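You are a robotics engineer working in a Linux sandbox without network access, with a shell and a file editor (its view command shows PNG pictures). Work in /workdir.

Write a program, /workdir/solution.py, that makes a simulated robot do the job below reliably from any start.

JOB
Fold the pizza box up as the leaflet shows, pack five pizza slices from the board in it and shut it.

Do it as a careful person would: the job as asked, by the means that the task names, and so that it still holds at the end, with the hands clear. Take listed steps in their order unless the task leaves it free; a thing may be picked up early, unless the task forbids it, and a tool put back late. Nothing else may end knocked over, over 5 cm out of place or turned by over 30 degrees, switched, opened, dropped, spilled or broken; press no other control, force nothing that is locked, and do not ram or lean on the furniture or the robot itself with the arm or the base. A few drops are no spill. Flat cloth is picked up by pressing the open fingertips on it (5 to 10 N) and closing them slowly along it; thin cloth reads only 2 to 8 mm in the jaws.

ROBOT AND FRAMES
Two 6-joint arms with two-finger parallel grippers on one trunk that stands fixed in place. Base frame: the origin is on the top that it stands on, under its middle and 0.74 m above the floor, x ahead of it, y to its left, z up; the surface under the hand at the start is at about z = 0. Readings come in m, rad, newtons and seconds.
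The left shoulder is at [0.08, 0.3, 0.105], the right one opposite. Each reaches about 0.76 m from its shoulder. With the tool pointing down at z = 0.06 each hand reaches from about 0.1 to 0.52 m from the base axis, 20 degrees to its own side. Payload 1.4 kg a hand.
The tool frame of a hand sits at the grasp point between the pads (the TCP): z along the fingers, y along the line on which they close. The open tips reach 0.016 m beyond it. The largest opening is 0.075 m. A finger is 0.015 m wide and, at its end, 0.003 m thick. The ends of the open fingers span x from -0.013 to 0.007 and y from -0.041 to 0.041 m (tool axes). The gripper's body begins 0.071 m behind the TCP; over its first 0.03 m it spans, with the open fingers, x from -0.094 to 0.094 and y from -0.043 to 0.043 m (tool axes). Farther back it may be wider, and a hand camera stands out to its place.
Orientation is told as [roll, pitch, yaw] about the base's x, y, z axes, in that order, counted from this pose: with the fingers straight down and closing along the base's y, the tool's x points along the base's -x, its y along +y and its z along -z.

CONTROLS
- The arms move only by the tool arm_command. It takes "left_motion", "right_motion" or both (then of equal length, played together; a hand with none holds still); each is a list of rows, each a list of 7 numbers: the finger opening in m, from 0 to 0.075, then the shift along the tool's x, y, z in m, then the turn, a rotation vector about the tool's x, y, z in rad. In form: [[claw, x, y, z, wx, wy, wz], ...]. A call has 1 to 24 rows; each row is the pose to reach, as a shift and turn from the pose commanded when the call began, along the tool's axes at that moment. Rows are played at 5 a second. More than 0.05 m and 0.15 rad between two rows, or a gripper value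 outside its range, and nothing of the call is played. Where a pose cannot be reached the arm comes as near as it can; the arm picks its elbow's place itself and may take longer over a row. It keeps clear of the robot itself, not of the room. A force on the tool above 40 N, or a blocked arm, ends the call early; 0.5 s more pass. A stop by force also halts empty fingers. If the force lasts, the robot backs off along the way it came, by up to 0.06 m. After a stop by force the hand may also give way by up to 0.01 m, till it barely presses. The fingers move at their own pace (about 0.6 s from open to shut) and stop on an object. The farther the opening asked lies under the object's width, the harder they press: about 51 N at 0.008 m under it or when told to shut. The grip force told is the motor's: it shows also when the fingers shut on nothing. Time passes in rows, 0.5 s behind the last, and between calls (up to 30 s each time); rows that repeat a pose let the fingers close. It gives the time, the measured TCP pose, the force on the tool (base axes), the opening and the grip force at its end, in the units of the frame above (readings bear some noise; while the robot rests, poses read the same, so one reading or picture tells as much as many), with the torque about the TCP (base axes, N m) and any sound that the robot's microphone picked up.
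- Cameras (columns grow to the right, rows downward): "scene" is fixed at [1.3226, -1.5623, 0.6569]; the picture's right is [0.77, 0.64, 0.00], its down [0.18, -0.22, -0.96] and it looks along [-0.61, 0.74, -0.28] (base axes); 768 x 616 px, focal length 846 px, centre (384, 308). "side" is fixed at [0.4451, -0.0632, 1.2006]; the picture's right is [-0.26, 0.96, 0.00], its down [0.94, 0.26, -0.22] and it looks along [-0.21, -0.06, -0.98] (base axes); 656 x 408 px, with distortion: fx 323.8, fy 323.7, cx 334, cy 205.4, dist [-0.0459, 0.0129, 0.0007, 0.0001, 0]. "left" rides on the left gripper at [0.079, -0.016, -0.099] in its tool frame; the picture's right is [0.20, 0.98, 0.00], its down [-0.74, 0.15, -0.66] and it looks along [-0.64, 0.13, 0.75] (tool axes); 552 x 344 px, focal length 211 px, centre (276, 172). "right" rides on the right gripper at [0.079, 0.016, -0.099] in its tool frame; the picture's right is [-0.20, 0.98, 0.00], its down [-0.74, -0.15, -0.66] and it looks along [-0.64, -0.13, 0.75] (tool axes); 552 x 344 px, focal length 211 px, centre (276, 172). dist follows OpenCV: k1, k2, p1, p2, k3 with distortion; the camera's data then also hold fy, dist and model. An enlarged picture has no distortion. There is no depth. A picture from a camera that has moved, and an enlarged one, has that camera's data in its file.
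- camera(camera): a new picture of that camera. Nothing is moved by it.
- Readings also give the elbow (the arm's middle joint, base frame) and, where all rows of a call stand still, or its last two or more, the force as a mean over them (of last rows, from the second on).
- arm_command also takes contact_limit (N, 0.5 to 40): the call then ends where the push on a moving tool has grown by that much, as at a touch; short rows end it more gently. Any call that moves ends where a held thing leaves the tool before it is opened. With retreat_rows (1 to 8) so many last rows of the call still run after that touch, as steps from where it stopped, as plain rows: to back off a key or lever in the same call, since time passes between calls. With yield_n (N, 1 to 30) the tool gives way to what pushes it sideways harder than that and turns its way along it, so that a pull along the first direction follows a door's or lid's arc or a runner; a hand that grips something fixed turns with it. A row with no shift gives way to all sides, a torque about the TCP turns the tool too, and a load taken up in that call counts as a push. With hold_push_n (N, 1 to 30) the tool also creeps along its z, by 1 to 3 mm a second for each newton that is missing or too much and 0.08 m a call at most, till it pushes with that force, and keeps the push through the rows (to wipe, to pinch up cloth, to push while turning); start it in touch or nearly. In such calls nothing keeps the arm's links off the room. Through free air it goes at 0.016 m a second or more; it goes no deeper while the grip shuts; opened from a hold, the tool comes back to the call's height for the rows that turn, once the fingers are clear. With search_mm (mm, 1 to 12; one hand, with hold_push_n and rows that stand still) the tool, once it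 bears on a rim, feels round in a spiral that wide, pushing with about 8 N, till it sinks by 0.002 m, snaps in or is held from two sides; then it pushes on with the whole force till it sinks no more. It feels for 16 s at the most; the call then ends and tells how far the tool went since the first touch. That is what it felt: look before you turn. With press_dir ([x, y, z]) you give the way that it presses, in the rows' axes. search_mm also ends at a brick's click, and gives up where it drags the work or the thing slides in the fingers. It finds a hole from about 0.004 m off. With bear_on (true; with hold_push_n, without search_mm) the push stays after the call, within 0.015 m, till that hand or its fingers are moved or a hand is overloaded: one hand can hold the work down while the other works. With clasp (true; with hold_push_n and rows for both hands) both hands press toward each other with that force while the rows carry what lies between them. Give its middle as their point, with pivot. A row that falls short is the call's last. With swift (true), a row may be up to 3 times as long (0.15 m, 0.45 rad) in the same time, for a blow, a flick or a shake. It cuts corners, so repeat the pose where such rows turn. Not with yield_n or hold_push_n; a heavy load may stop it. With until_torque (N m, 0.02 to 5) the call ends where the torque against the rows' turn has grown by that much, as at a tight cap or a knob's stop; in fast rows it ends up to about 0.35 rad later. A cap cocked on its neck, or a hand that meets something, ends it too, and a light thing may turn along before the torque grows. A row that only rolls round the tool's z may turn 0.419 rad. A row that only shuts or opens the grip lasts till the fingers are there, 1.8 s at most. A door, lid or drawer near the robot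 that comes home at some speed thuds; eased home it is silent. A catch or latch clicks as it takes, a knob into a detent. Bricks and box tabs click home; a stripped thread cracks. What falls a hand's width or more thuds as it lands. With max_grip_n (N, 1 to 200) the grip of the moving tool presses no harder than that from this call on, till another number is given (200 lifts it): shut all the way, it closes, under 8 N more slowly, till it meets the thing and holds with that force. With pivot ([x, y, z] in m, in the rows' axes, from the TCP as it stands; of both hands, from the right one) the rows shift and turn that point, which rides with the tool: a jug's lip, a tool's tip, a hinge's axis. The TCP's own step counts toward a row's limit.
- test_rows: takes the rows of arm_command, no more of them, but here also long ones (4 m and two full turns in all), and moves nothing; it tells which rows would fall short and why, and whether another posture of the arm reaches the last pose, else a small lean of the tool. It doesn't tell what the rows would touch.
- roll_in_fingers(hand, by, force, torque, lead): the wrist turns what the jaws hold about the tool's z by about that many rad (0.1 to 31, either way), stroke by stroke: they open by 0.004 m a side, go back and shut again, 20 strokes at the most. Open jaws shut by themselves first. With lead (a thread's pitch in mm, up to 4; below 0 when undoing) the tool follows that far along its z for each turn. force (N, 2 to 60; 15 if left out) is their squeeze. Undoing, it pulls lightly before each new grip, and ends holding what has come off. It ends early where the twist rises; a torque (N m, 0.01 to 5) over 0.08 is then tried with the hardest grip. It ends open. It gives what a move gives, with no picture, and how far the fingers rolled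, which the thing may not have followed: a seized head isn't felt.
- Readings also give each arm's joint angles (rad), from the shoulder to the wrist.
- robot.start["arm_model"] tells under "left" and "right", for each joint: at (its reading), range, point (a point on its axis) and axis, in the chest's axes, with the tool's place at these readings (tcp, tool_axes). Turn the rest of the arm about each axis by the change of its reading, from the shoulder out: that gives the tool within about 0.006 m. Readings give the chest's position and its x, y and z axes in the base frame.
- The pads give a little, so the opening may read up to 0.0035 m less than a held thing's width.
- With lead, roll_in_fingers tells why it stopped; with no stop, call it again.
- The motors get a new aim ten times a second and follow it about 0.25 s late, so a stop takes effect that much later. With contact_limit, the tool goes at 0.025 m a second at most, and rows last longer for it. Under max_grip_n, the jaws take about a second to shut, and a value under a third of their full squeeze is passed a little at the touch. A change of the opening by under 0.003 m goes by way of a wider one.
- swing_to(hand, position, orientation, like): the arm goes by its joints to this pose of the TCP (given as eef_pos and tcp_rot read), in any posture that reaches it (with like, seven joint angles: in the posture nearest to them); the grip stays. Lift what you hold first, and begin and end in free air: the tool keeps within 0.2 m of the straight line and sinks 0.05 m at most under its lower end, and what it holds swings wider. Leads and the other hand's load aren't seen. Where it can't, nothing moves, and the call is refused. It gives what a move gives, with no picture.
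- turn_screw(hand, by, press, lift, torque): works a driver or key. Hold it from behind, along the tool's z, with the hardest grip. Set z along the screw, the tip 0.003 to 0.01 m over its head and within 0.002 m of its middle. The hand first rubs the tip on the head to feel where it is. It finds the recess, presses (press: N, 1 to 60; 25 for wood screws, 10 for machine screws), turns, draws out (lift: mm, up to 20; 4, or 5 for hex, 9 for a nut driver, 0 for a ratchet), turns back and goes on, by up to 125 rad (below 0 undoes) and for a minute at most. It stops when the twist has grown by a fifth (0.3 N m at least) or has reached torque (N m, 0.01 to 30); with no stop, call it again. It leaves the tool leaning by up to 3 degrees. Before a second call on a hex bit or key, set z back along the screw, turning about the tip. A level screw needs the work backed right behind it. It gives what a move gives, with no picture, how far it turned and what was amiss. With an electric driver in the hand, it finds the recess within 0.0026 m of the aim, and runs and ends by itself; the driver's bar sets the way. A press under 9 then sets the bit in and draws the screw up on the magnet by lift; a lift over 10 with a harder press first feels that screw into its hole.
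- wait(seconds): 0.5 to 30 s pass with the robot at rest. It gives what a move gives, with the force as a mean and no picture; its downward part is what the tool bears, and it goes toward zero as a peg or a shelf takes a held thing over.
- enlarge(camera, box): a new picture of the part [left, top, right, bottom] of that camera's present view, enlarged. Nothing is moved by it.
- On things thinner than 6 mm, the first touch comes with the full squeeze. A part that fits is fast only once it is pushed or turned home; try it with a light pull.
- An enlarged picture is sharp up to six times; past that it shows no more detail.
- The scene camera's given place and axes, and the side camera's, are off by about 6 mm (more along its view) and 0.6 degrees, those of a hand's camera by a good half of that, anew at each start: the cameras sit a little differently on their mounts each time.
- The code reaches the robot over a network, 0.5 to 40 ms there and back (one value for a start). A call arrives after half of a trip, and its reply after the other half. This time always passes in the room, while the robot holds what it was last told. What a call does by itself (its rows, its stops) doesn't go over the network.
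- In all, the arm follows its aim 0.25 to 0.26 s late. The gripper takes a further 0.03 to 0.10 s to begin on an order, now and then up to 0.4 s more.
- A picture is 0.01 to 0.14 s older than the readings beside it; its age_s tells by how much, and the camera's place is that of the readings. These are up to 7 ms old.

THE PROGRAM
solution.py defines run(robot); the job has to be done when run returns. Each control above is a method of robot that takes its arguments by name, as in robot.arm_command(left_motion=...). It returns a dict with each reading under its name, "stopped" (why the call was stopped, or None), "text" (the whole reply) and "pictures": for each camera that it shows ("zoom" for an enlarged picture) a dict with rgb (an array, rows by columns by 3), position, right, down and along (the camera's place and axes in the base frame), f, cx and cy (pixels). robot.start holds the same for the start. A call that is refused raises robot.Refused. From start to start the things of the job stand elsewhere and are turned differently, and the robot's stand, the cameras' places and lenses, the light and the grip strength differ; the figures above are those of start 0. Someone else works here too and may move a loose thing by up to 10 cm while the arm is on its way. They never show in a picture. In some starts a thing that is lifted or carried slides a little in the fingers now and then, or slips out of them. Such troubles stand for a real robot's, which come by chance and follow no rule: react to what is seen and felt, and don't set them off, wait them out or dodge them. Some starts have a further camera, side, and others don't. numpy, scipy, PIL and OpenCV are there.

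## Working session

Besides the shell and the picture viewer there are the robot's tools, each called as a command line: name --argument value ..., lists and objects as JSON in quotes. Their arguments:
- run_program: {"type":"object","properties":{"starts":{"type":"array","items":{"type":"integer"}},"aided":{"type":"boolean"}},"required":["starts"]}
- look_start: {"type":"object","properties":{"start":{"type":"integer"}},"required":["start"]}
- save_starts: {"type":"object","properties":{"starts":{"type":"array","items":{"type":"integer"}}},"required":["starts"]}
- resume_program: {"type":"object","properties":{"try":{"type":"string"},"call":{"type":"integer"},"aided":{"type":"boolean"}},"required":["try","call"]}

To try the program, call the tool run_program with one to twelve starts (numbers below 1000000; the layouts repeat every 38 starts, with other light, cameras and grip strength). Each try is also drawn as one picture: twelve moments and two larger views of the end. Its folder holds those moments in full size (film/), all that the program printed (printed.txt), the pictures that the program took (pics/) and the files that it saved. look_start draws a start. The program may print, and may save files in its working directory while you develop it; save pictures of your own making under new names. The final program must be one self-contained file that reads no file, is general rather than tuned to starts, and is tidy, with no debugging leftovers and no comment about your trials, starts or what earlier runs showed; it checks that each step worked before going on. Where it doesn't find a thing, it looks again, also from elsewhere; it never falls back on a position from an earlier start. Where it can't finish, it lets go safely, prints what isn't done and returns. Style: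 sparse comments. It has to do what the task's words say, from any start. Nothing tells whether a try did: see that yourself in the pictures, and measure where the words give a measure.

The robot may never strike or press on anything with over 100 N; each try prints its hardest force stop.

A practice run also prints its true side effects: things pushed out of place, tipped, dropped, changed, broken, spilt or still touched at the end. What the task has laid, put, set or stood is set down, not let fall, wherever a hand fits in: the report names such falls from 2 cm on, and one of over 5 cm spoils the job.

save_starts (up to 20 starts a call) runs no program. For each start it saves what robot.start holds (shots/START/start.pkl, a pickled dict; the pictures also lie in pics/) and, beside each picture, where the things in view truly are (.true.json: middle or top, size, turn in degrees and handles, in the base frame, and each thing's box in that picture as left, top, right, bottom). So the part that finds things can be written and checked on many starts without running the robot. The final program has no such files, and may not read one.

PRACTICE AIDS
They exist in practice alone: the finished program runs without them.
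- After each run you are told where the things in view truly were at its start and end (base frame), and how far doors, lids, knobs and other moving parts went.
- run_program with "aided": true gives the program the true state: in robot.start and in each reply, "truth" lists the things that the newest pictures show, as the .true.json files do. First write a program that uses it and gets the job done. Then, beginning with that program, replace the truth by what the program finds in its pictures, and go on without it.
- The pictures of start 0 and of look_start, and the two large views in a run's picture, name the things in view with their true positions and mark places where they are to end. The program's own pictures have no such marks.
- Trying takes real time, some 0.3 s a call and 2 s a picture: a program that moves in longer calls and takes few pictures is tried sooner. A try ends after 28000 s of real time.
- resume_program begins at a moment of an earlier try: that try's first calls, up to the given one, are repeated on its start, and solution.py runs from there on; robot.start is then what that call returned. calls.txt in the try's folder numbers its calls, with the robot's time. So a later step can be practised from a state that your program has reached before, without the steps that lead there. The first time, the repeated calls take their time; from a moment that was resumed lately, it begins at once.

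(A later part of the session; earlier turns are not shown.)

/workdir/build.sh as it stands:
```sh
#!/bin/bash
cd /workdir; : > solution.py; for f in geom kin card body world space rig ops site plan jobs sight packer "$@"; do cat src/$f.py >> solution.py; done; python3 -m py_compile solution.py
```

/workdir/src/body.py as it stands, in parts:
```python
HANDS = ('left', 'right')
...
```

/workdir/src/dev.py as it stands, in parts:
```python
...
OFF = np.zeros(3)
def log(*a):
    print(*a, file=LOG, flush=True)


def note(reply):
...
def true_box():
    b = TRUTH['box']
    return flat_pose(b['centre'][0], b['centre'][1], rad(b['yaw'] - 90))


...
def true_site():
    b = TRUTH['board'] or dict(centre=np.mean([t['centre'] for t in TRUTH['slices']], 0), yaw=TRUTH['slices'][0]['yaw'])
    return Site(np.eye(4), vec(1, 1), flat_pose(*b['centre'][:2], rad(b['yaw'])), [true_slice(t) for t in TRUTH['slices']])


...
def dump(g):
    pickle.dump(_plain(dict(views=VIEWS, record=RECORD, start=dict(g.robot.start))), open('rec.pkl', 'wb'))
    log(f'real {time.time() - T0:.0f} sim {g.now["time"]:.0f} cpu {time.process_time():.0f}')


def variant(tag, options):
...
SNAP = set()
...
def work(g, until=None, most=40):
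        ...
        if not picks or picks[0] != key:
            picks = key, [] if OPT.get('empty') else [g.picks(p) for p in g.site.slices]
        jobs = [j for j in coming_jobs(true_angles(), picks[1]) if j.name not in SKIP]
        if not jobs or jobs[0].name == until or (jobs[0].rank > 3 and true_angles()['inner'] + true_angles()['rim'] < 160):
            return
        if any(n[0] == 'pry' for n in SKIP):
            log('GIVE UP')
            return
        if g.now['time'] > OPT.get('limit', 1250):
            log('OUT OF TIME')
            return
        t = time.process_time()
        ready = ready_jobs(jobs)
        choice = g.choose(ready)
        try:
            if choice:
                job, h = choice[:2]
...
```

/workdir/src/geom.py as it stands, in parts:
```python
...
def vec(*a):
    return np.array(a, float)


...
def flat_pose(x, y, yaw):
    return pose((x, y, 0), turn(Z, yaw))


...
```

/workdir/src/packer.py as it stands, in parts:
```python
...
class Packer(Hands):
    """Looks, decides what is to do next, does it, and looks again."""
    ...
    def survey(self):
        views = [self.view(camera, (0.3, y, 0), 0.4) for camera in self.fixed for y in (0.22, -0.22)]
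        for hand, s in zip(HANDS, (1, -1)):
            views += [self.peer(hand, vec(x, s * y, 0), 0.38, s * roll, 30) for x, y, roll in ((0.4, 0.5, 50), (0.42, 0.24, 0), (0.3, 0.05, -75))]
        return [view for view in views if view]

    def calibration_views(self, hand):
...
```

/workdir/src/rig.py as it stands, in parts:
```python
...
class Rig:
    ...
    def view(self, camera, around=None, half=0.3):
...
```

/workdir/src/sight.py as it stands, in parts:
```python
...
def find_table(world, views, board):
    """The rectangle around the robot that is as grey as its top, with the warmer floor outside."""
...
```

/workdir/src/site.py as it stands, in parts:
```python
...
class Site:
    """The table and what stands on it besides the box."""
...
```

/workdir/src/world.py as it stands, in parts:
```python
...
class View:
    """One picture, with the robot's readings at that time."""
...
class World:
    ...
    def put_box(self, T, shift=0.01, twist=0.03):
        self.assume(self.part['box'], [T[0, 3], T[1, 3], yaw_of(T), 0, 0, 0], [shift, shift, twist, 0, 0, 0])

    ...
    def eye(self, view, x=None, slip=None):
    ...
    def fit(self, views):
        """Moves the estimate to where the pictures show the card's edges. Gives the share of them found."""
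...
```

```bash
cd /workdir; cat src/world.py src/space.py src/body.py
```

```text
def nudge(x):
    return pose(x[:3], turn(x[3:6], 1.0))


def read_pose(reply, hand):
    return pose(reply[hand + '_eef_pos'], Rotation.from_euler('xyz', reply[hand + '_tcp_rot']).as_matrix() @ DOWN)


def read_joints(reply, hand):
    return np.array(reply[hand + '_joint angles'])[[0, 1, 3, 4, 5, 6]]


def weight_torques(chain, q):
    F = chain.frames(q)
    p = [apply(T, a) for T, a in zip(F, chain.point)]
    tool = F[-1] @ chain.home
    loads = [(1, 1.3, (p[1] + p[2]) / 2), (2, 0.9, (p[2] + p[3]) / 2), (3, 0.45, p[4]),
             (4, 0.4, apply(tool, (-0.044, 0, -0.16))), (5, 0.6, apply(tool, (-0.035, 0, -0.085)))]
    tau = np.zeros(6)
    for j in range(1, 6):
        arm = sum(m * (c - p[j]) for link, m, c in loads if link >= j)
        a = F[j][:3, :3] @ chain.axis[j]
        tau[j] = 9.81 * (arm[0] * a[1] - arm[1] * a[0])
    return tau


class View:
    """One picture, with the robot's readings at that time."""

    def __init__(self, camera, picture, reply):
        self.camera, self.reply = camera, reply
        self.rgb = picture['rgb']
        self.f, self.centre = picture['f'], vec(picture['cx'], picture['cy']) - 0.5
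        if 'dist' in picture:
            K = np.array([[self.f, 0, self.centre[0]], [0, picture.get('fy', self.f), self.centre[1]], [0, 0, 1]])
            K2 = K.copy()
            K2[1, 1] = self.f
            self.rgb = cv2.undistort(self.rgb, K, np.array(picture['dist'], float), None, K2)
        u, _, vt = np.linalg.svd(np.column_stack([picture['right'], picture['down'], picture['along']]))
        self.told = pose(picture['position'], u @ vt)
        self.log = np.log(self.rgb.astype(np.float32) + 12)
        self.gray = self.log.mean(2)
        self.size = vec(*self.gray.shape[::-1])
        self.slip = np.zeros(6)
        self.hidden = None

    def project(self, eye, points):
        q = (points - eye[:3, 3]) @ eye[:3, :3]
        return q[..., :2] / np.maximum(q[..., 2:], 1e-3) * self.f + self.centre, q[..., 2]

    def within(self, uv, margin=0):
        return ((uv > margin) & (uv < self.size - 1 - margin)).all(-1)

    def sample(self, image, uv, outside=np.nan):
        uv = np.clip(uv, -1e4, 1e4).astype(np.float32)
        return cv2.remap(image, uv[..., 0], uv[..., 1], cv2.INTER_LINEAR, borderValue=(outside,) * 4)


class World:
    """A running estimate of the box's place and folds, and of the errors of the arms and cameras."""

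    ARM = [0.005] * 3 + [0.015] * 3 + [0.015] * 3 + [0.05] * 3 + [0.002, 0.003, 0.006, 0.004] + [0.004] * 2
    LENS = [0.003] * 3 + [0.005] * 3
    FIXED = [0.01] * 3 + [0.012] * 3
    SLIP = vec(0.0005, 0.0005, 0.0005, 0.002, 0.002, 0.002)

    def __init__(self, start):
        self.chain = {h: Chain(start, h) for h in HANDS}
        parts = {'box': [0.0] * 6, 'folds': [0.0] * len(FOLDS), 'scene': self.FIXED, 'side': self.FIXED}
        for h in HANDS:
            parts[h + ' arm'], parts[h] = self.ARM, self.LENS
        ends = np.cumsum([len(p) for p in parts.values()])
        self.part = {k: np.arange(e - len(p), e) for (k, p), e in zip(parts.items(), ends)}
        self.x = np.zeros(ends[-1])
        self.P = np.diag(np.concatenate(list(parts.values())) ** 2)

    def box(self, x=None):
        b = (self.x if x is None else x)[self.part['box']]
        return flat_pose(b[0], b[1], b[2]) @ nudge([0, 0, b[3], b[4], b[5], 0])

    def folds(self, x=None):
        return dict(zip(FOLDS, (self.x if x is None else x)[self.part['folds']]))

    def fold(self, name):
        return self.x[self.index(name)]

    def index(self, name):
        return self.part['folds'][FOLDS.index(name)]

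    def assume(self, i, value, spread):
        self.x[i] = value
        self.P[i, :] = self.P[:, i] = 0
        self.P[i, i] = np.square(spread)

    def put_box(self, T, shift=0.01, twist=0.03):
        self.assume(self.part['box'], [T[0, 3], T[1, 3], yaw_of(T), 0, 0, 0], [shift, shift, twist, 0, 0, 0])

    def loosen(self, shift, twist):
        i = self.part['box'][:3]
        self.P[i, i] += np.square([shift, shift, twist])

    def joint_error(self, hand, tau, x):
        e = x[self.part[hand + ' arm']]
        d = e[6:12].copy()
        d[1:5] += e[12:16] * (tau[1:5] - (6, 3.5, 0, 0))
        d[3:5] += e[16:18] * np.tanh(tau[3:5] / 0.05)
        return d

    def tool(self, hand, reply, x=None, tau=None):
        """Where the tool truly is at these readings."""
        x = self.x if x is None else x
        chain, q = self.chain[hand], read_joints(reply, hand)
        tau = weight_torques(chain, q) if tau is None else tau
        true = nudge(x[self.part[hand + ' arm']]) @ chain.forward(q + self.joint_error(hand, tau, x))
        return true @ inv(chain.forward(q)) @ read_pose(reply, hand)

    def felt(self, hand, reply, spot, height, spread):
        """Takes in that this spot of the tool bears on something of known height."""
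        z = apply(self.tool(hand, reply), spot)[2]
        J = np.zeros(len(self.x))
        for i in self.part[hand + ' arm']:
            x = self.x.copy()
            x[i] += 1e-5
            J[i] = (apply(self.tool(hand, reply, x), spot)[2] - z) / 1e-5
        gain = self.P @ J / (J @ self.P @ J + spread ** 2)
        self.x = self.x + gain * (height - z)
        self.P = self.P - np.outer(gain, J @ self.P)

    def motor_joints(self, hand, Ts):
        """The joint readings at which the tool truly is at these poses."""
        chain = self.chain[hand]
        q = chain.joints(inv(nudge(self.x[self.part[hand + ' arm']])) @ np.asarray(Ts))[0]
        return np.array([a - self.joint_error(hand, weight_torques(chain, a), self.x) for a in q])

    def reach(self, hand, Ts):
        """The posture at each of these true poses, and the room that the arm has there."""
        error = self.joint_error(hand, vec(0, 6, 3.5, 0, 0, 0), self.x)
        q, room = self.chain[hand].joints(Ts, error)
        return q + error, room

    def eye(self, view, x=None, slip=None):
        x = self.x if x is None else x
        slip = view.slip if slip is None else slip
        error = nudge(x[self.part[view.camera]])
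        if view.camera not in HANDS:
            return view.told @ error @ nudge(slip * 0.2)
        mount = inv(read_pose(view.reply, view.camera)) @ view.told
        return self.tool(view.camera, view.reply, x) @ nudge(slip) @ mount @ error

    def robot_mask(self, view):
        if view.hidden is None:
            view.hidden = self.draw_robot(view)
        return view.hidden

    def draw_robot(self, view):
        eye = self.eye(view)
        hulls = [capsule_hull(*c) for c in POST]
        for h in HANDS:
            tool = self.tool(h, view.reply)
            pieces = finger_pieces(view.reply[h + '_width']) + [RAIL]
            capsules = arm_capsules(self.chain[h], read_joints(view.reply, h))
            if h == view.camera:
                capsules = capsules[:3]
            else:
                pieces += [MOTOR, MOUNT]
            hulls += [apply(tool, p) for p in pieces] + [capsule_hull(*c) for c in capsules]
        mask = np.zeros(view.gray.shape, np.uint8)
        for points in hulls:
            depth = (points - eye[:3, 3]) @ eye[:3, 2] - 0.02
            front, behind = np.nonzero(depth > 0)[0], np.nonzero(depth <= 0)[0]
            if not len(front):
                continue
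            cuts = [points[i] + (points[j] - points[i]) * depth[i] / (depth[i] - depth[j]) for i in front for j in behind]
            uv = view.project(eye, np.array(list(points[front]) + cuts))[0]
            cv2.fillConvexPoly(mask, cv2.convexHull(np.clip(uv, -2e4, 2e4).astype(np.int32)), 1)
        return cv2.dilate(mask, np.ones((7, 7), np.uint8)).astype(np.float32)

    def frames(self, x=None):
        box = self.box(x)
        return np.array([box @ T for T in panel_frames(self.folds(x)).values()])

    def marks(self, view, x=None):
        """The edge points that this view should show."""
        x = self.x if x is None else x
        eye, frames = self.eye(view, x), self.frames(x)
        local = np.einsum('pji,pj->pi', frames[:, :3, :3], eye[:3, 3] - frames[:, :3, 3])
        seen_from = local[MARK_PANEL]
        upper = seen_from[:, 2] > THICK / 2
        place = np.column_stack([MARK_XY, np.where(upper, THICK, 0.0)])
        ray = seen_from - place
        length = np.linalg.norm(ray, axis=1)
        R = frames[MARK_PANEL, :3, :3]
        points = np.einsum('nij,nj->ni', R, place) + frames[MARK_PANEL, :3, 3]
        angle = np.abs(x[self.part['folds']])[MARK_FOLD]
        crease = MARK_FOLD >= 0
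        ridge = crease & (angle < 0.2)
        keep = ~crease | (ridge & upper & (MARK_PANEL == MARK_FOLD + 1)) | (crease & ~upper & (angle > 0.9))
        keep &= np.abs(ray[:, 2]) > 0.1 * length
        uv, depth = view.project(eye, points)
        keep &= (depth > 0.03) & view.within(uv, -20)
        index = np.nonzero(keep)[0]
        clear = np.ones(len(index), bool)
        for i, name in enumerate(NAMES):
            p = (points[index] - frames[i, :3, 3]) @ frames[i, :3, :3]
            a, b = p[:, 2] - THICK / 2, local[i, 2] - THICK / 2
            through = np.nonzero((a * b < 0) & (MARK_PANEL[index] != i))[0]
            s = (a[through] / (a[through] - b))[:, None]
            clear[through[inside(PANELS[name]['outline'], p[through, :2] * (1 - s) + local[i, :2] * s)]] = False
        index = index[clear]
        out = np.einsum('nij,nj->ni', R[index, :, :2], MARK_NORMAL[index])
        along = view.project(eye, points[index] + 0.001 * np.cross(R[index, :, 2], out))[0] - uv[index]
        across = view.project(eye, points[index] + 0.001 * out)[0] - uv[index]
        scale = np.linalg.norm(along, axis=1) + 1e-9
        normal = along[:, ::-1] * (1, -1) / scale[:, None]
        width = (across * normal).sum(1)
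        band = (ray[index, :2] * MARK_NORMAL[index]).sum(1) / length[index] * THICK * view.f / depth[index]
        return dict(index=index, place=place[index], uv=uv[index], normal=normal * np.sign(width)[:, None], width=np.abs(width),
                    weight=np.minimum(1, scale), ridge=ridge[index], cut=~crease[index], band=band)

    def evidence(self, view, m, reach):
        """How much each place across each mark looks like that edge, in half pixels; and where it can't be seen."""
        pad = 24
        steps = np.arange(-2 * reach - pad, 2 * reach + pad + 1) / 2
        line = m['uv'][:, None] + m['normal'][:, None] * steps[:, None]
        along = m['normal'][:, None, ::-1] * (1, -1)
        profile = np.mean([view.sample(view.gray, line + k * along) for k in (-2, 0, 2)], 0)
        blind = ndimage.maximum_filter1d(np.isnan(profile) | (view.sample(self.robot_mask(view), line, 1) > 0), 7)
        profile = np.nan_to_num(profile, nan=4.0)
        slope = 2 * ndimage.gaussian_filter1d(profile, 1.5, order=1)
        rising = np.where(m['cut'] & (m['band'] > 1), 0.0, np.where(m['cut'], 0.6, 0.8))[:, None]
        strength = np.maximum(np.tanh(-slope / 0.09), rising * np.tanh(slope / 0.09)) ** 2
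        peak = np.abs(slope)
        for sigma, rows in ((2.5, m['width'] < 0.9), (4.5, (m['width'] >= 0.9) & (m['width'] < 1.6)), (7.0, m['width'] >= 1.6)):
            rows = rows & m['ridge']
            dip = ndimage.gaussian_filter1d(profile[rows] - profile[rows].mean(1, keepdims=True), sigma, order=2) * sigma ** 2
            even = np.abs(ndimage.gaussian_filter1d(profile[rows], sigma, order=1) * sigma) < 0.04
            strength[rows] = 0.5 * np.tanh(np.maximum(dip, 0) / 0.02) ** 2 * (dip < 0.07) * even
            peak[rows] = dip
        strength *= (peak >= np.roll(peak, 1, 1)) & (peak > np.roll(peak, -1, 1)) & ~blind
        return strength[:, pad:-pad], blind[:, pad:-pad]

    def slopes(self, view, m):
        """How far each mark moves across its edge per unit of each unknown, and of the view's own slip."""
        def pixels(frames, eye):
            T = frames[MARK_PANEL[m['index']]]
            points = np.einsum('nij,nj->ni', T[:, :3, :3], m['place']) + T[:, :3, 3]
            return (view.project(eye, points)[0] * m['normal']).sum(1)

        frames, eye = self.frames(), self.eye(view)
        now = pixels(frames, eye)
        J = np.zeros((len(now), len(self.x) + 6))
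        shape = np.r_[self.part['box'], self.part['folds']]
        for i in np.r_[shape, self.part[view.camera], self.part.get(view.camera + ' arm', [])].astype(int):
            if self.P[i, i] > 0:
                x = self.x.copy()
                x[i] += 1e-5
                J[:, i] = ((pixels(self.frames(x), eye) if i in shape else pixels(frames, self.eye(view, x))) - now) / 1e-5
        for i, d in enumerate(np.eye(6)):
            J[:, len(self.x) + i] = (pixels(frames, self.eye(view, slip=view.slip + 1e-5 * d)) - now) / 1e-5
        return J

    def fit(self, views):
        """Moves the estimate to where the pictures show the card's edges. Gives the share of them found."""
        n, x0 = len(self.x), self.x.copy()
        value, basis = np.linalg.eigh(self.P)
        root = linalg.block_diag((basis * np.sqrt(np.maximum(value, 0)))[:, value > 1e-14], *[np.diag(self.SLIP)] * len(views))
        z = np.zeros(root.shape[1])
        rng = np.random.default_rng(0)
        for stage, most in enumerate((70, 12, 5)):
            sets = [(k, v, m) for k, v in enumerate(views) for m in [self.marks(v)] if len(m['index']) > 5]
            if not sets:
                self.x = x0
                return 0.0
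            rows = []
            for k, v, m in sets:
                J = self.slopes(v, m)
                rows.append(J[:, :n] @ root[:n] + J[:, n:] @ root[n + 6 * k:n + 6 * k + 6])
            A = np.vstack(rows)
            spread = np.percentile(np.linalg.norm(A, axis=1), 90)
            reach = int(np.clip(3 * spread, 5, most))
            strength, blind = (np.vstack(a) for a in zip(*[self.evidence(v, m, reach) for _, v, m in sets]))
            weight = np.concatenate([m['weight'] for _, _, m in sets])
            u, s, vt = np.linalg.svd(A, full_matrices=False)
            vt = vt[s > 0.05]
            tries = 1 if stage == 2 else int(np.clip(2 * reach, 8, 120))
            start = rng.normal(size=(tries, len(vt))) * min(0.9, reach / spread / 3)
            start[0] = 0
            step, H, found, at = self.climb(A @ vt.T, strength, weight, reach, vt @ z, start)
            z = z + vt.T @ step
            self.x = x0 + root[:n] @ z
            for k, v in enumerate(views):
                v.slip = root[n + 6 * k:n + 6 * k + 6] @ z
        weight = weight * ~blind[np.arange(len(at)), at] * np.concatenate([m['cut'] for _, _, m in sets])
        share = (weight * found).sum() / (weight.sum() + 5)
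        if share < 0.3:
            self.x = x0
            for v in views:
                v.slip = np.zeros(6)
        else:
            gain = root[:n] @ vt.T
            self.P = self.P - gain @ (np.eye(len(H)) - np.linalg.inv(H)) @ gain.T
        return share

    @staticmethod
    def climb(A, strength, weight, reach, z, steps):
        places = np.arange(-2 * reach, 2 * reach + 1) / 2
        rows = np.arange(len(A))
        for blur in np.geomspace(max(1.2, reach / 5), 0.9 if reach < 8 else 1.5, 4):
            kernel = np.exp(-0.5 * (np.arange(-int(6 * blur), int(6 * blur) + 1) / 2 / blur) ** 2)
            mass = ndimage.correlate1d(strength, kernel, mode='constant')
            moment = ndimage.correlate1d(strength * places, kernel, mode='constant')
            for _ in range(4):
                at = np.clip(np.round(2 * (steps @ A.T + reach)).astype(int), 0, len(places) - 1)
                a = mass[rows, at]
                pull = weight * a / (a + 0.15) * 0.25 / blur ** 2
                H = (A.T * pull[:, None].astype(np.float32)) @ A + np.eye(A.shape[1])
                steps = np.linalg.solve(H, ((pull * moment[rows, at] / (a + 1e-9)) @ A - z)[..., None])[..., 0]
            score = 0.5 * (weight * np.minimum(a, 1)).sum(1) - 0.5 * ((z + steps) ** 2).sum(1)
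            order = np.argsort(-score)[:max(3, len(steps) // 2)]
            steps = steps[order]
        best = order[0]
        return steps[0], H[best], np.minimum(a[best], 1), at[best]


# The gripper as balls (x, y, z, radius in tool axes): one closed finger, and the body.
FINGER_BALLS = np.array([(x, y, z, r) for xs, y, z, r in [
    ((1,), 1.5, 12, 4), ((2, -12), 3, 2, 5), ((2, -11, -24), 4, -10, 5.5), ((0, -18, -37), 7, -24, 8), ((-3, -28, -55), 10, -38, 11),
    ((-5, -42, -80), 12, -50, 12)] for x in xs]) / 1000
BODY_BALLS = np.array([(x, y, -65, 12) for x in (-83, -57, -31, -4) for y in (-36, -12, 12, 36)]
                      + [(-53, 0, z, 44) for z in (-110, -150, -190)] + [(x, 0, -110, 27) for x in (10, 42, 74)]) / 1000
FINGERS = 2 * len(FINGER_BALLS)
HAND_BALLS = np.vstack([FINGER_BALLS, FINGER_BALLS * (1, -1, 1, 1), BODY_BALLS])
SPREAD = np.outer(np.sign(HAND_BALLS[:, 1]) * (np.arange(len(HAND_BALLS)) < FINGERS), (0, 0.5, 0, 0))


def carried(Ts, balls):
    centres = apply(Ts, balls[..., :3])
    return np.concatenate([centres, np.broadcast_to(balls[..., 3:], centres.shape[:-1] + (1,))], -1)


def string_of_balls(capsules, counts, extra=0.0):
    return np.concatenate([np.concatenate([a + (b - a) * s, np.full(a.shape[:-1] + (1,), r + extra)], -1)[..., None, :]
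                           for (a, b, r), n in zip(capsules, counts) for s in np.linspace(0, 1, n)], -2)


def hand_balls(Ts, jaw):
    return carried(Ts, HAND_BALLS + np.asarray(jaw)[..., None, None] * SPREAD)


def arm_balls(chain, qs, jaw):
    """Fingers, gripper body and arm, for a stack of postures."""
    arm = string_of_balls(arm_capsules(chain, qs)[2:], (6, 2, 5, 2, 2), 0.006)
    return np.concatenate([hand_balls(chain.forward(qs), jaw), arm[..., 1:, :]], -2)


class Space:
    """Things to keep clear of: slabs (frame, low corner, high corner) and balls."""

    def __init__(self, slabs=(), balls=None):
        self.slabs = list(slabs)
        balls = np.zeros((0, 4)) if balls is None else balls.reshape(-1, 4)
        self.trees = [(r, spatial.cKDTree(balls[balls[:, 3] == r, :3])) for r in np.unique(balls[:, 3])]

    def clearance(self, balls):
        """The free distance around each ball."""
        centre = balls[..., :3]
        free = np.ones(centre.shape[:-1])
        for T, low, high in self.slabs:
            p = (centre - T[:3, 3]) @ T[:3, :3]
            free = np.minimum(free, np.linalg.norm(np.maximum(np.maximum(low - p, p - high), 0), axis=-1))
        for r, tree in self.trees:
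            free = np.minimum(free, tree.query(centre, distance_upper_bound=r + 0.12)[0] - r)
        return free - balls[..., 3]


TABLE_SLAB = (np.eye(4), vec(-2, -2, -1), vec(2, 2, 0))
POST_BALLS = string_of_balls(POST, (2, 16))


def card_slabs(box, folds, without=()):
    return [(box @ T, vec(*PANELS[name]['outline'].min(0), 0), vec(*PANELS[name]['outline'].max(0), THICK))
            for name, T in panel_frames(folds).items() if name not in without]


def lying(folds):
    return [name for name, T in panel_frames(folds).items() if apply(T, np.insert(PANELS[name]['outline'], 2, 0, 1))[:, 2].max() < 0.008]


def joint_path(postures, step=0.07):
    out = [postures[0][None]]
    for a, b in zip(postures, postures[1:]):
        out.append(np.linspace(a, b, 1 + max(1, math.ceil(np.abs(b - a).max() / step)))[1:])
    return np.vstack(out)


def free_path(chain, space, qa, qb, jaw, load=None):
    """Postures that lead from qa to qb through free air, or None."""
    low, high = chain.range[:, 0] + 0.1, chain.range[:, 1] - 0.1

    def free(qs):
        balls = arm_balls(chain, qs, jaw)
        return space.clearance(balls if load is None else np.concatenate([balls, carried(chain.forward(qs), load)], -2))

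    def room(qs):
        return chain.joints(chain.forward(qs))[1].min()

    def raised(q, by):
        up = chain.joints([shifted(chain.forward(q), by * Z)])[0][0]
        return np.clip(np.r_[up[:5], q[5]], low, high)

    def routes():
        rng = np.random.default_rng(1)
        yield []
        for top in (0.08, 0.11, 0.15, 0.2, 0.26):
            yield [raised(q, max(0.0, top - chain.forward(q)[2, 3])) for q in (qa, qb)]
        for k in range(100):
            middle = np.clip((qa + qb) / 2 + rng.normal(size=6) * (0.2 + k / 100), low, high)
            yield [raised(qa, rng.uniform(0, 0.12)), raised(middle, rng.uniform(0, 0.2)), raised(qb, rng.uniform(0, 0.12))]

    ends, least = free(np.array([qa, qb])) - 0.003, min(0.07, room(np.array([qa, qb])) - 0.02)
    for margin in (0.015, 0.006):
        for route in routes():
            qs = joint_path([qa, *route, qb])
            gone = np.r_[0, np.cumsum(np.abs(np.diff(qs, axis=0)).max(1))][:, None]
            need = np.minimum(margin, np.minimum(ends[0] + margin * gone, ends[1] + margin * (gone[-1] - gone)))
            if room(qs) >= least and (free(qs) >= need).all():
                return [qa, *route, qb]


HANDS = ('left', 'right')
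TIP = 0.016
# Convex pieces of one finger, closed, on the tool's +y side, and of the gripper's body (tool axes).
FINGER = [np.array([(x, y, z) for x0, x1, t, z in piece for x in (x0, x1) for y in (0, t)]) / 1000 for piece in (
    [(-4, 6, 3, 16), (-27, 7, 8, -8)], [(-27, 7, 8, -8), (-52, 7, 17, -32)], [(-52, 7, 17, -32), (-92, 7, 24, -43), (-92, 7, 24, -56)])]


def block(lo, hi):
    return np.array([(x, y, z) for x in (lo[0], hi[0]) for y in (lo[1], hi[1]) for z in (lo[2], hi[2])], float)


RAIL, MOTOR, MOUNT = (block(*corners) for corners in GRIPPER[1:])
POST = [(vec(0, 0, 0.005), vec(0, 0, 0.07), 0.05), (vec(0, 0, 0.07), vec(-0.16, 0, 0.62), 0.025)]


def finger_pieces(opening):
    return [(p + (0, opening / 2, 0)) * (1, s, 1) for p in FINGER for s in (1, -1)]


def arm_capsules(chain, q):
    p = [apply(T, a) for T, a in zip(chain.frames(q), chain.point)]
    wrist = apply(chain.forward(q), chain.wrist)
    return [(p[0] * (1, 1, 0), p[0], 0.042), (p[0], p[1], 0.052), (p[1], p[2], 0.04), (p[2], p[2] + 0.3 * (p[3] - p[2]), 0.078),
            (p[2], p[3], 0.055), (p[3], wrist, 0.045), (wrist, wrist + 1.6 * (p[4] - wrist), 0.042)]


def capsule_hull(a, b, r):
    ball = np.vstack([np.eye(3), -np.eye(3), block(-np.ones(3), np.ones(3)) / 3 ** 0.5]) * r * 1.15
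    return np.vstack([a + ball, b + ball])
```

```bash
cd /workdir; cat fake.py fk.sh fs.sh brief.py rec.py; cat src/dbg.py src/e21.py
```

```text
"""Kinematic stand-in for the robot, to test the planning."""
import pickle, sys, json, glob, time
for f in 'geom kin card body world space rig ops site plan jobs sight packer dev'.split():
    exec(open(f'/workdir/src/{f}.py').read())
LOG = sys.stdout
TABLES = {}
def things(n):
    T = {}; sl = {}
    for f in glob.glob(f'/workdir/shots/{n}/pics/*.true.json'):
        for t in json.load(open(f))['things']:
            T[t['name']] = t
            if t['name'] == 'pizza slice': sl[tuple(t['centre'])] = t
    return T, list(sl.values())
class Fake:
    class Refused(Exception): pass
    def __init__(self, n):
        self.start = pickle.load(open(f'/workdir/shots/{n}/start.pkl', 'rb'))
        self.chain = {h: Chain(self.start, h) for h in HANDS}
        self.T = {h: read_pose(self.start, h) for h in HANDS}
        self.w = {h: 0.075 for h in HANDS}
        self.t = 0
    def reply(self):
        r = dict(stopped=None, text='heard: click', time=self.t)
        for h in HANDS:
            r[h + '_eef_pos'] = self.T[h][:3, 3]; r[h + '_tcp_rot'] = Rotation.from_matrix(self.T[h][:3, :3] @ DOWN).as_euler('xyz')
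            r[h + '_joint angles'] = np.insert(self.chain[h].joints([self.T[h]])[0][0], 2, 0)
            r[h + '_width'] = self.w[h]; r[h + '_force'] = np.zeros(3); r[h + '_gripper_force'] = 0
        return r
    def arm_command(self, **a):
        for h in HANDS:
            if h + '_motion' in a:
                row = a[h + '_motion'][-1]
                self.T[h] = self.T[h] @ pose(row[1:4], turn(row[4:], 1.0)); self.w[h] = max(row[0], 0.042 if a.get('max_grip_n') == 6.5 else 0.003)
                self.t += 0.5 + 0.2 * len(a[h + '_motion'])
        return self.reply()
    def swing_to(self, hand, position, orientation, like):
        self.T[hand] = pose(position, Rotation.from_euler('xyz', orientation).as_matrix() @ DOWN)
        return self.reply()
def feel(self, hand, step, spot, height, stay=0):
    self.move(hand, step); return 0.0
Rig.feel = feel
Hands.play = _play
Hands.take_hold = _take
Hands.check_box = lambda self, hand: self.world.box()
Hands.check_slice = lambda self, hand, piece: piece
def setup(n):
    T, sl = things(n)
    g = Hands(Fake(n)); w = g.world
    TRUTH.update(box=T['pizza box'], board=T.get('board') or dict(centre=np.mean([t['centre'] for t in sl],0),yaw=sl[0]['yaw']), slices=sl)
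    g.site = true_site()
    g.site.table, g.site.half = pickle.load(open('/workdir/tables.pkl', 'rb'))[n]
    w.put_box(true_box())
    return g
def restore(n):
    g = setup(n)
    a, g.world.x, g.site.slices, g.robot.T, g.robot.w, g.aim0, g.holding = pickle.load(open(f'/workdir/fail{n}.pkl', 'rb'))
    g.now = g.robot.reply()
    for h in HANDS: g.rebase(h, g.robot.w[h])
    return g, a
def go(n):
    g = setup(n); w = g.world
    a = dict.fromkeys(FOLDS, 0.0)
    picks = None; snags = 0
    for _ in range(70):
        if picks is None or len(picks) != len(g.site.slices): picks = [g.picks(p) for p in g.site.slices]
        jobs = coming_jobs(a, picks)
        if not jobs: print('DONE', round(g.now['time']), 'cpu', round(time.process_time())); break
        t = time.process_time()
        ready = ready_jobs(jobs)
        state = pickle.dumps((a, w.x, g.site.slices, g.robot.T, g.robot.w, None, g.holding))
        try:
            choice = g.choose(ready)
            if choice:
                job, h = choice[:2]
                g.job_name = job.name
                g.perform(*choice)
                a.update(job.after)
                for name, v in a.items(): w.assume(w.index(name), rad(v), 0)
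                print(f'{job.name[0]} {job.name[1]} {h[0]} cost {choice[2].cost:.1f} t={g.now["time"]:.0f} cpu {time.process_time() - t:.1f}', flush=True)
            else:
                g.job_name = ('drag', 'box')
                h = g.relocate(jobs, ready)
                print(f'#{h[0]}', *(w.x[:3] * [1e3, 1e3, 57.3]).round().astype(int), f'cpu {time.process_time() - t:.1f}', flush=True)
        except Snag as e:
            print('SNAG', e, [j.name for j in ready], flush=True)
            open(f'/workdir/fail{n}.pkl', 'wb').write(state)
            g.tries[g.job_name] += 1; snags += 1
            if 'place' in str(e) or snags > 3: break
if __name__ == '__main__':
    SAID.add('heard: click'); log = lambda *a: None
    go(int(sys.argv[1]))
#!/bin/bash
for n in "$@"; do OMP_NUM_THREADS=1 timeout 900 python3 fake.py $n > f$n.txt 2>&1; done
for n in "$@"; do echo -n "== $n: "; sed -E "s/ cost.*//; s/ cpu [0-9]+\.[0-9].*//; s/[(',)]//g; s/ slice//" f$n.txt | tail -50 | tr '\n' '|' | cut -c1-800; echo; done
import sys,re,glob
for d in sorted(glob.glob(f'/workdir/runs/{sys.argv[1]}_*')):
    L=open(d+'/log.txt').read().split('\n')
    print('==',d.split('_')[-1],L[0][:90] if L[0].startswith('variant') else '')
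    out=[]; st={}; peak={}
    def flush():
        if out and peak: out[-1]+=' '+','.join(f'{k}{peak[k]}>{st[k]}' if peak[k]!=st[k] else f'{k}{st[k]}' for k in peak if abs(peak[k]-b0.get(k,0))>9 or abs(st[k]-b0.get(k,0))>5)
    b0={}
    for l in L:
        if l.startswith('#'):
            flush(); peak={}; b0=dict(st)
            m=re.match(r"# \('(\w+)', '?([\w+-]+)'?\) (\w)",l)
            out.append(f'{m[1]} {m[2]} {m[3]}:' if m else re.sub(r'\s+',' ',l[2:].split('cpu')[0]))
        elif l.startswith('SNAG') and out: out[-1]+=' SNAG('+(re.search(r'\d+ N',l) or re.search(r'(?<=SNAG).{0,26}',l))[0].strip()+')'
        elif l.startswith('real'): out.append(l)
        elif ' tip=' in l:
            for k,v in re.findall(r' ([a-z]{3,5}[+-]?)=(-?\d+)(?= |$)',l):
                st[k]=int(v); peak[k]=max(peak.get(k,-99),int(v))
    print(' | '.join(out))
import sys,pickle,cv2,numpy as np
def load(run):
    r=pickle.load(open(f'/workdir/runs/{run}/rec.pkl','rb'))
    for v in r['views']:
        if 'jpg' in v: v['rgb']=cv2.imdecode(v['jpg'],1)
    return r
if __name__=='__main__':
    r=load(sys.argv[1]); a,b=int(sys.argv[2]),int(sys.argv[3]); cam=sys.argv[4] if len(sys.argv)>4 else 'scene'
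    cols=int(sys.argv[5]) if len(sys.argv)>5 else 3
    W=1440//cols
    t=[]
    for v in r['views']:
        if a<=v['call']<=b and (cam=='all' or v['camera']==cam or (cam=='hand' and v['camera'] in('left','right'))):
            im=cv2.resize(v['rgb'],(W,int(W*0.75)),interpolation=cv2.INTER_AREA).copy(); cv2.putText(im,f"{v['call']} {v['job']}",(4,16),0,0.5,(255,255,0),1); t.append(im)
    while len(t)%cols: t.append(t[0]*0)
    cv2.imwrite('/workdir/pics/m.png',np.vstack([np.hstack(t[i:i+cols]) for i in range(0,len(t),cols)])[...,::-1])


def draw(w, view, name):
    im = view.rgb.copy()
    if view.hidden is not None:
        im[..., 1] = np.where(view.hidden > 0, np.minimum(255, im[..., 1].astype(int) + 25), im[..., 1])
    m = w.marks(view)
    for p, c in zip(m['uv'], m['cut']):
        cv2.circle(im, (int(round(p[0] * 4)), int(round(p[1] * 4))), 4, (0, 0, 255) if c else (255, 0, 0), -1, shift=2)
    cv2.imwrite(name, im[..., ::-1])


def lever2(name, s, flip, o):
    c = Crease(name, s, flip)
    inside, first, top = o.get('span', 0.070) - c.width, o.get('first', -3.5), 48
    press, push, grip = o.get('press', 23), o.get('push', 6), o.get('grip', 14)

    def rolled(roll, jaw=0):
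        r = max(0, roll)
        return c.step(inside, roll, c.across(inside, roll, 0), jaw, press * (1 - r / 150), 0.003 * math.sin(rad(r)), push * (1 - r / 60))

    last = c.across(inside, top, 0)
    rate = o.get('rate', 1.5)
    rolls = list(np.arange(first, 28, rate)[1:]) + list(np.linspace(28, top, 7))
    moves = [Move(c.step(inside, -3, OPEN, lift=0.02)), Move(c.step(inside, -3, OPEN), feel=(0, -flip * OPEN / 2, TIP)),
             Move(c.step(inside, first, OPEN, press=press), rest=1, max_grip_n=200),
             Move(rolled(first), rest=2, max_grip_n=o.get('grip0', grip))]
    for a, b in itertools.pairwise((-9, 10, 16, 22, 30, 99) if o.get('split') else (-9, 3, 99) if 'grip0' in o else (-9, 99)):
        moves += [Move(*[rolled(r) for r in rolls if a <= r < b], max_grip_n=grip if a > 0 else o.get('grip0', grip))]
    return Way(*moves, Move(c.step(inside, top, last, OPEN, 3), c.step(inside, top - 10, OPEN, lift=0.004), c.step(inside, 15, OPEN, lift=0.01),
                    c.step(0.01, 0, OPEN, lift=0.06)),
               ground=[c.point - inside * c.out, c.point + c.width * c.out])


def run(robot):
    note(robot.start)
    variant('e26', [dict(k=k) for k in range(12)])
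    V = [dict(split=1), dict(), dict(grip=18), dict(grip=10), dict(rate=3), dict(grip0=12, grip=21, push=4), dict(split=1, grip0=12, grip=18, rate=2.5), dict(push=0)]
    g = Packer(robot)
    w = g.world
    g.job_name = ('calibrate', '')
    try:
        g.view('side')
        g.site = true_site()
        w.put_box(true_box())
        for h in sorted(HANDS, key=lambda h: np.linalg.norm(w.chain[h].base - w.x[:2])):
            with contextlib.suppress(Snag):
                for v in g.calibration_views(h):
                    w.fit([v])
        OFF[:2] = w.x[:2] - true_box()[:2, 3]
        log('off', OFF * 1e3)
        k = OPT['k']
        for name in ['side+', 'side-', 'wing+', 'wing-', 'flap', 'inner'] * 3:
            a = true_angles()
            if (a[name] + a['rim'] + a['front'] if name == 'inner' else a[name]) > 1.5 or g.now['time'] > 230:
                continue
            o = V[k % len(V)]
            job = Job(('pry', name), 0, a, {}, lambda: [lever2(name, s, flip, o) for s in PLACES[kind(name)] for flip in (1, -1)],
                      ['front', 'rim', 'inner'] if name == 'inner' else [name])
            choice = g.choose([job])
            if not choice:
                continue
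            g.job_name = job.name
            log(f'# {job.name} {choice[1]} V{k % len(V)} call {COUNT[0]} t={g.now["time"]:.0f}')
            k += 1
            try:
                g.perform(*choice)
            except Snag as e:
                log('SNAG', e)
                g.recover()
            true_look(g, choice[1])
    finally:
        dump(g)
```

```bash
cd /workdir; cat > src/e18.py <<'EOF'


def run(robot):
    note(robot.start)
    variant('e27', [dict(), dict(wing=(60, 135), flap=(55, 125), side=(78, 176), side_view=1, nip=20), dict(wing=(70, 155), flap=(66, 145), ear=(66, 150), rate=4.5, late=5),
                    dict(side=(78, 172), heel=(84, 175), stay=60, side_view=1, grip=19)])
    g = Packer(robot)
    w = g.world
    g.site = Site(np.eye(4), vec(1, 1), flat_pose(9, 9, 0), [])
    g.job_name = ('survey', '')
    try:
        views = [View(c, p, robot.start) for c, p in robot.start['pictures'].items()]
        with contextlib.suppress(Snag):
            g.survey()
        g.view('side')
        g.site = true_site()
        g.site.table, g.site.half = find_table(w, views, g.site.board)
        w.put_box(true_box())
        g.job_name = ('calibrate', '')
        for h in sorted(HANDS, key=lambda h: np.linalg.norm(w.chain[h].base - w.x[:2])):
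            with contextlib.suppress(Snag):
                for v in g.calibration_views(h):
                    log('cal', h, round(w.fit([v]), 2), (w.x[:2] - true_box()[:2, 3]) * 1e3, w.x[w.part[h]][:3] * 1e3)
        OFF[:2] = w.x[:2] - true_box()[:2, 3]
        SNAP.update(['shut', 'pack4', 'lock'])
        work(g, None, 70)
    finally:
        dump(g)
EOF
sed -i "s/OPT.get('limit', 1250)/OPT.get('limit', 1100)/" src/dev.py
./build.sh dbg dev e18 && ./fk.sh 1 5
```

```text
(no output)
```

```bash
cd /workdir; ./fs.sh 1 5
```

```text
== 1: pry side+ r|pry side- r|press side+ r|press side- r|tuck ear- r|tuck heel+ l|tuck ear+ l|#r 258 -173 111|tuck heel- r|pry inner r|raise front l|#r 298 -93 101|lock front l|pry flap r|pry wing- r|press flap r|press wing- r|#r 338 -93 81|#l 438 -73 41|pry wing+ r|press wing+ r|#l 418 -73 71|#r 378 -73 121|raise lid r|pack0 l|pack1 l|pack2 l|pack3 r|pack4 l|#l 298 -73 111|shut lid r|DONE 533 cpu 68|

== 5: pry side- l|pry side+ l|press side- l|press side+ l|tuck ear- r|tuck ear+ l|tuck heel- r|#r 112 -33 -23|tuck heel+ l|pry inner r|raise front r|lock front r|#r 252 -113 -53|pry wing+ l|press wing+ l|#r 272 -113 -53|pry flap r|press flap r|#r 372 -13 -43|pry wing- l|press wing- l|raise lid r|pack0 l|pack1 l|pack2 l|pack3 l|pack4 l|#r 332 -13 -113|shut lid l|DONE 481 cpu 51|
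```

run_program --starts '[1,5,6,11,14,0,4,7,15,2,12,17]' --aided true

```text
start 1: the program ran to its end; ended at 1111 s after 626 calls; force stops 4, the hardest at 43 N; side effects: none; picture: runs/043_start1/film.png
truly, at the start (base frame, m): pizza box middle [0.298, -0.133, 0.002], turned 91.0 degrees; pizza slice middle [0.358, 0.288, 0.022], turned 102.0 degrees; pizza box inside top [0.297, -0.133, 0.003], turned 91.0 degrees; pizza slice middle [0.39, 0.138, 0.022], turned 103.0 degrees; pizza slice middle [0.227, 0.217, 0.022], turned 104.0 degrees; pizza slice middle [0.241, 0.136, 0.022], turned 97.0 degrees; pizza slice middle [0.377, 0.214, 0.022], turned 99.0 degrees; pizza box left front ear middle [0.405, -0.283, 0.002], turned to -0.0 degrees (shut 90.0, open 0.0); pizza box left side middle [0.3, -0.284, 0.002], turned to 0.0 degrees (shut 90.0, open 0.0); board middle [0.303, 0.199, 0.006], turned 101.0 degrees; pizza box front wall middle [0.402, -0.132, 0.002], turned to -0.0 degrees (shut 90.0, open 0.0); pizza box wall top middle [0.43, -0.132, 0.002], turned to -0.0 degrees (shut 90.0, open 0.0); pizza box inner wall middle [0.457, -0.132, 0.002], turned to -0.0 degrees (shut 90.0, open 0.0); pizza box left back ear middle [0.197, -0.285, 0.002], turned to 0.0 degrees (shut 90.0, open 0.0); pizza box back wall middle [0.195, -0.134, 0.002], turned to -0.0 degrees (shut 90.0, open 0.0); pizza box right front ear middle [0.402, 0.019, 0.002], turned to -0.0 degrees (shut 90.0, open 0.0)
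truly, at the end (base frame, m): pizza box middle [0.332, -0.086, 0.002], turned -153.0 degrees; pizza slice middle [0.246, -0.125, 0.013], turned 24.0 degrees; pizza box inside top [0.332, -0.088, 0.003], turned -153.0 degrees; pizza slice middle [0.289, -0.114, 0.013], turned 26.0 degrees; pizza slice middle [0.419, -0.041, 0.013], turned 28.0 degrees; pizza slice middle [0.377, -0.064, 0.013], turned 27.0 degrees; pizza slice middle [0.332, -0.087, 0.013], turned 27.0 degrees; pizza box wall top middle [0.297, -0.019, 0.051], turned to 85.3 degrees (shut 90.0, open 0.0); pizza box inner wall middle [0.299, -0.022, 0.027], turned to 93.8 degrees (shut 90.0, open 0.0); pizza box front wall middle [0.295, -0.016, 0.026], turned to 89.4 degrees (shut 90.0, open 0.0); pizza box right front ear middle [0.21, -0.063, 0.026], turned to 89.6 degrees (shut 90.0, open 0.0); pizza box left front ear middle [0.384, 0.026, 0.027], turned to 89.6 degrees (shut 90.0, open 0.0); board middle [0.303, 0.199, 0.006], turned 101.0 degrees; pizza box right side middle [0.219, -0.144, 0.026], turned to 89.6 degrees (shut 90.0, open 0.0); pizza box left side middle [0.444, -0.028, 0.026], turned to 89.0 degrees (shut 90.0, open 0.0); pizza box right back ear middle [0.278, -0.199, 0.026], turned to 88.7 degrees (shut 90.0, open 0.0)
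truly, parts that move: pizza box left front ear turns from 90 (shut) to 0 (open) degrees: -0 at the start, -7 to 143.6 on the way, 89.6 at the end; pizza box left side turns from 90 (shut) to 0 (open) degrees: 0 at the start, 0 to 139.5 on the way, 89 at the end; pizza box front wall turns from 90 (shut) to 0 (open) degrees: -0 at the start, -3.7 to 90.6 on the way, 89.4 at the end; pizza box wall top turns from 90 (shut) to 0 (open) degrees: -0 at the start, -0.2 to 97 on the way, 85.3 at the end; pizza box inner wall turns from 90 (shut) to 0 (open) degrees: -0 at the start, -0 to 110.5 on the way, 93.8 at the end; pizza box left back ear turns from 90 (shut) to 0 (open) degrees: 0 at the start, -7.2 to 99.1 on the way, 53.6 at the end; pizza box back wall turns from 90 (shut) to 0 (open) degrees: -0 at the start, -2 to 5.7 on the way, -0 at the end; pizza box right front ear turns from 90 (shut) to 0 (open) degrees: -0 at the start, -10.4 to 116.5 on the way, 89.6 at the end

start 5: the program ran to its end; ended at 644 s after 371 calls; force stops 0; side effects: pizza box left side is still touched; picture: runs/043_start5/film.png
truly, at the start (base frame, m): pizza box middle [0.252, 0.087, 0.002], turned 77.0 degrees; pizza slice middle [0.39, 0.374, 0.022], turned -142.0 degrees; pizza box inside top [0.25, 0.088, 0.003], turned 77.0 degrees; pizza slice middle [0.51, 0.287, 0.022], turned -140.0 degrees; pizza slice middle [0.578, 0.335, 0.022], turned -147.0 degrees; pizza slice middle [0.449, 0.423, 0.022], turned -145.0 degrees; pizza slice middle [0.512, 0.468, 0.022], turned -141.0 degrees; pizza box left front ear middle [0.32, -0.083, 0.002], turned to -0.0 degrees (shut 90.0, open 0.0); pizza box right lid wing middle [0.083, 0.27, 0.002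], turned to 0.0 degrees (shut 90.0, open 0.0); pizza box right back ear middle [0.185, 0.257, 0.002], turned to 0.0 degrees (shut 90.0, open 0.0); pizza box left side middle [0.218, -0.06, 0.002], turned to 0.0 degrees (shut 90.0, open 0.0); pizza box right side middle [0.286, 0.235, 0.002], turned to 0.0 degrees (shut 90.0, open 0.0); pizza box inner wall middle [0.407, 0.052, 0.002], turned to -0.0 degrees (shut 90.0, open 0.0); pizza box wall top middle [0.38, 0.058, 0.002], turned to -0.0 degrees (shut 90.0, open 0.0); pizza box front wall middle [0.353, 0.064, 0.002], turned to -0.0 degrees (shut 90.0, open 0.0); board middle [0.494, 0.363, 0.006], turned -143.0 degrees
truly, at the end (base frame, m): pizza box middle [0.207, 0.035, 0.002], turned 147.0 degrees; pizza slice middle [0.39, 0.374, 0.022], turned -142.0 degrees; pizza box inside top [0.206, 0.034, 0.003], turned 147.0 degrees; pizza slice middle [0.51, 0.287, 0.022], turned -140.0 degrees; pizza slice middle [0.578, 0.335, 0.022], turned -147.0 degrees; pizza slice middle [0.449, 0.423, 0.022], turned -145.0 degrees; pizza slice middle [0.512, 0.468, 0.022], turned -141.0 degrees; pizza box left side middle [0.315, -0.034, 0.026], turned to 86.9 degrees (shut 90.0, open 0.0); pizza box left back ear middle [0.25, -0.083, 0.028], turned to 90.2 degrees (shut 90.0, open 0.0); pizza box right front ear middle [0.164, 0.156, 0.031], turned to 85.2 degrees (shut 90.0, open 0.0); pizza box inner wall middle [0.272, 0.135, 0.045], turned to 60.1 degrees (shut 90.0, open 0.0); pizza box front wall middle [0.263, 0.121, 0.009], turned to 18.7 degrees (shut 90.0, open 0.0); pizza box wall top middle [0.277, 0.142, 0.02], turned to 36.5 degrees (shut 90.0, open 0.0); pizza box right side middle [0.098, 0.106,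 0.026], turned to 80.1 degrees (shut 90.0, open 0.0); pizza box left front ear middle [0.331, 0.044, 0.028], turned to 92.6 degrees (shut 90.0, open 0.0); pizza box back wall middle [0.151, -0.052, 0.002], turned to -0.3 degrees (shut 90.0, open 0.0)
truly, parts that move: pizza box left front ear turns from 90 (shut) to 0 (open) degrees: -0 at the start, -1.3 to 157.5 on the way, 92.6 at the end; pizza box right lid wing turns from 90 (shut) to 0 (open) degrees: 0 at the start, 0 to 0.2 on the way, 0.2 at the end; pizza box right back ear turns from 90 (shut) to 0 (open) degrees: 0 at the start, -140 to 172 on the way, 90.5 at the end; pizza box left side turns from 90 (shut) to 0 (open) degrees: 0 at the start, 0 to 134.5 on the way, 86.9 at the end; pizza box right side turns from 90 (shut) to 0 (open) degrees: 0 at the start, 0 to 139.3 on the way, 80.1 at the end; pizza box inner wall turns from 90 (shut) to 0 (open) degrees: -0 at the start, -0 to 115.7 on the way, 60.1 at the end; pizza box wall top turns from 90 (shut) to 0 (open) degrees: -0 at the start, -0.3 to 82.9 on the way, 36.5 at the end; pizza box front wall turns from 90 (shut) to 0 (open) degrees: -0 at the start, -3.7 to 91 on the way, 18.7 at the end

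start 6: the program ran to its end; ended at 208 s after 162 calls; force stops 2, the hardest at 40 N; side effects: none; picture: runs/043_start6/film.png
truly, at the start (base frame, m): pizza box middle [0.224, 0.055, 0.002], turned 51.0 degrees; pizza slice middle [0.565, 0.341, 0.022], turned 60.0 degrees; pizza box inside top [0.223, 0.056, 0.003], turned 51.0 degrees; pizza slice middle [0.529, 0.273, 0.022], turned 57.0 degrees; pizza slice middle [0.376, 0.305, 0.022], turned 55.0 degrees; pizza slice middle [0.42, 0.376, 0.022], turned 62.0 degrees; pizza slice middle [0.488, 0.208, 0.022], turned 61.0 degrees; board middle [0.465, 0.311, 0.006], turned 59.0 degrees; pizza box right side middle [0.319, 0.173, 0.002], turned to 0.0 degrees (shut 90.0, open 0.0); pizza box right back ear middle [0.238, 0.237, 0.002], turned to 0.0 degrees (shut 90.0, open 0.0); pizza box right front ear middle [0.4, 0.107, 0.002], turned to -0.0 degrees (shut 90.0, open 0.0); pizza box right lid wing middle [0.152, 0.293, 0.002], turned to 0.0 degrees (shut 90.0, open 0.0); pizza box left front ear middle [0.211, -0.129, 0.002], turned to -0.0 degrees (shut 90.0, open 0.0); pizza box inner wall middle [0.348, -0.045, 0.002], turned to -0.0 degrees (shut 90.0, open 0.0); pizza box wall top middle [0.327, -0.028, 0.002], turned to -0.0 degrees (shut 90.0, open 0.0); pizza box front wall middle [0.305, -0.01, 0.002], turned to -0.0 degrees (shut 90.0, open 0.0)
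truly, at the end (base frame, m): pizza box middle [0.176, 0.026, 0.002], turned 52.0 degrees; pizza slice middle [0.565, 0.341, 0.022], turned 60.0 degrees; pizza box inside top [0.175, 0.027, 0.003], turned 52.0 degrees; pizza slice middle [0.529, 0.273, 0.022], turned 57.0 degrees; pizza slice middle [0.376, 0.305, 0.022], turned 55.0 degrees; pizza slice middle [0.42, 0.376, 0.022], turned 62.0 degrees; pizza slice middle [0.488, 0.208, 0.022], turned 61.0 degrees; pizza box left side middle [0.083, -0.093, 0.005], turned to 7.9 degrees (shut 90.0, open 0.0); pizza box left front ear middle [0.165, -0.158, 0.005], turned to 1.0 degrees (shut 90.0, open 0.0); pizza box left back ear middle [0.002, -0.029, 0.005], turned to 0.1 degrees (shut 90.0, open 0.0); pizza box front wall middle [0.258, -0.039, 0.002], turned to 0.2 degrees (shut 90.0, open 0.0); pizza box wall top middle [0.28, -0.056, 0.002], turned to -0.0 degrees (shut 90.0, open 0.0); pizza box inner wall middle [0.301, -0.073, 0.002], turned to -0.0 degrees (shut 90.0, open 0.0); pizza box back wall middle [0.095, 0.09, 0.002], turned to 0.0 degrees (shut 90.0, open 0.0); pizza box left lid wing middle [-0.072, 0.042, 0.002], turned to 0.1 degrees (shut 90.0, open 0.0); pizza box lid middle [0.018, 0.151, 0.002], turned to -0.0 degrees (shut 90.0, open 0.0)
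truly, parts that move: pizza box right side turns from 90 (shut) to 0 (open) degrees: 0 at the start, 0 to 86.9 on the way, 46.1 at the end; pizza box right back ear turns from 90 (shut) to 0 (open) degrees: 0 at the start, 0 to 0.3 on the way, 0.1 at the end; pizza box right front ear turns from 90 (shut) to 0 (open) degrees: -0 at the start, -0 to 0.2 on the way, -0 at the end; pizza box right lid wing turns from 90 (shut) to 0 (open) degrees: 0 at the start, 0 to 0.1 on the way, 0.1 at the end; pizza box left front ear turns from 90 (shut) to 0 (open) degrees: -0 at the start, -0 to 1.1 on the way, 1 at the end; pizza box inner wall turns from 90 (shut) to 0 (open) degrees: -0 at the start, -0 to -0 on the way, -0 at the end; pizza box wall top turns from 90 (shut) to 0 (open) degrees: -0 at the start, -0 to -0 on the way, -0 at the end; pizza box front wall turns from 90 (shut) to 0 (open) degrees: -0 at the start, -0 to 0.3 on the way, 0.2 at the end

start 11: the program ran to its end; ended at 613 s after 376 calls; force stops 2, the hardest at 40 N; side effects: pizza box right side is still touched; pizza box left back ear is still touched; picture: runs/043_start11/film.png
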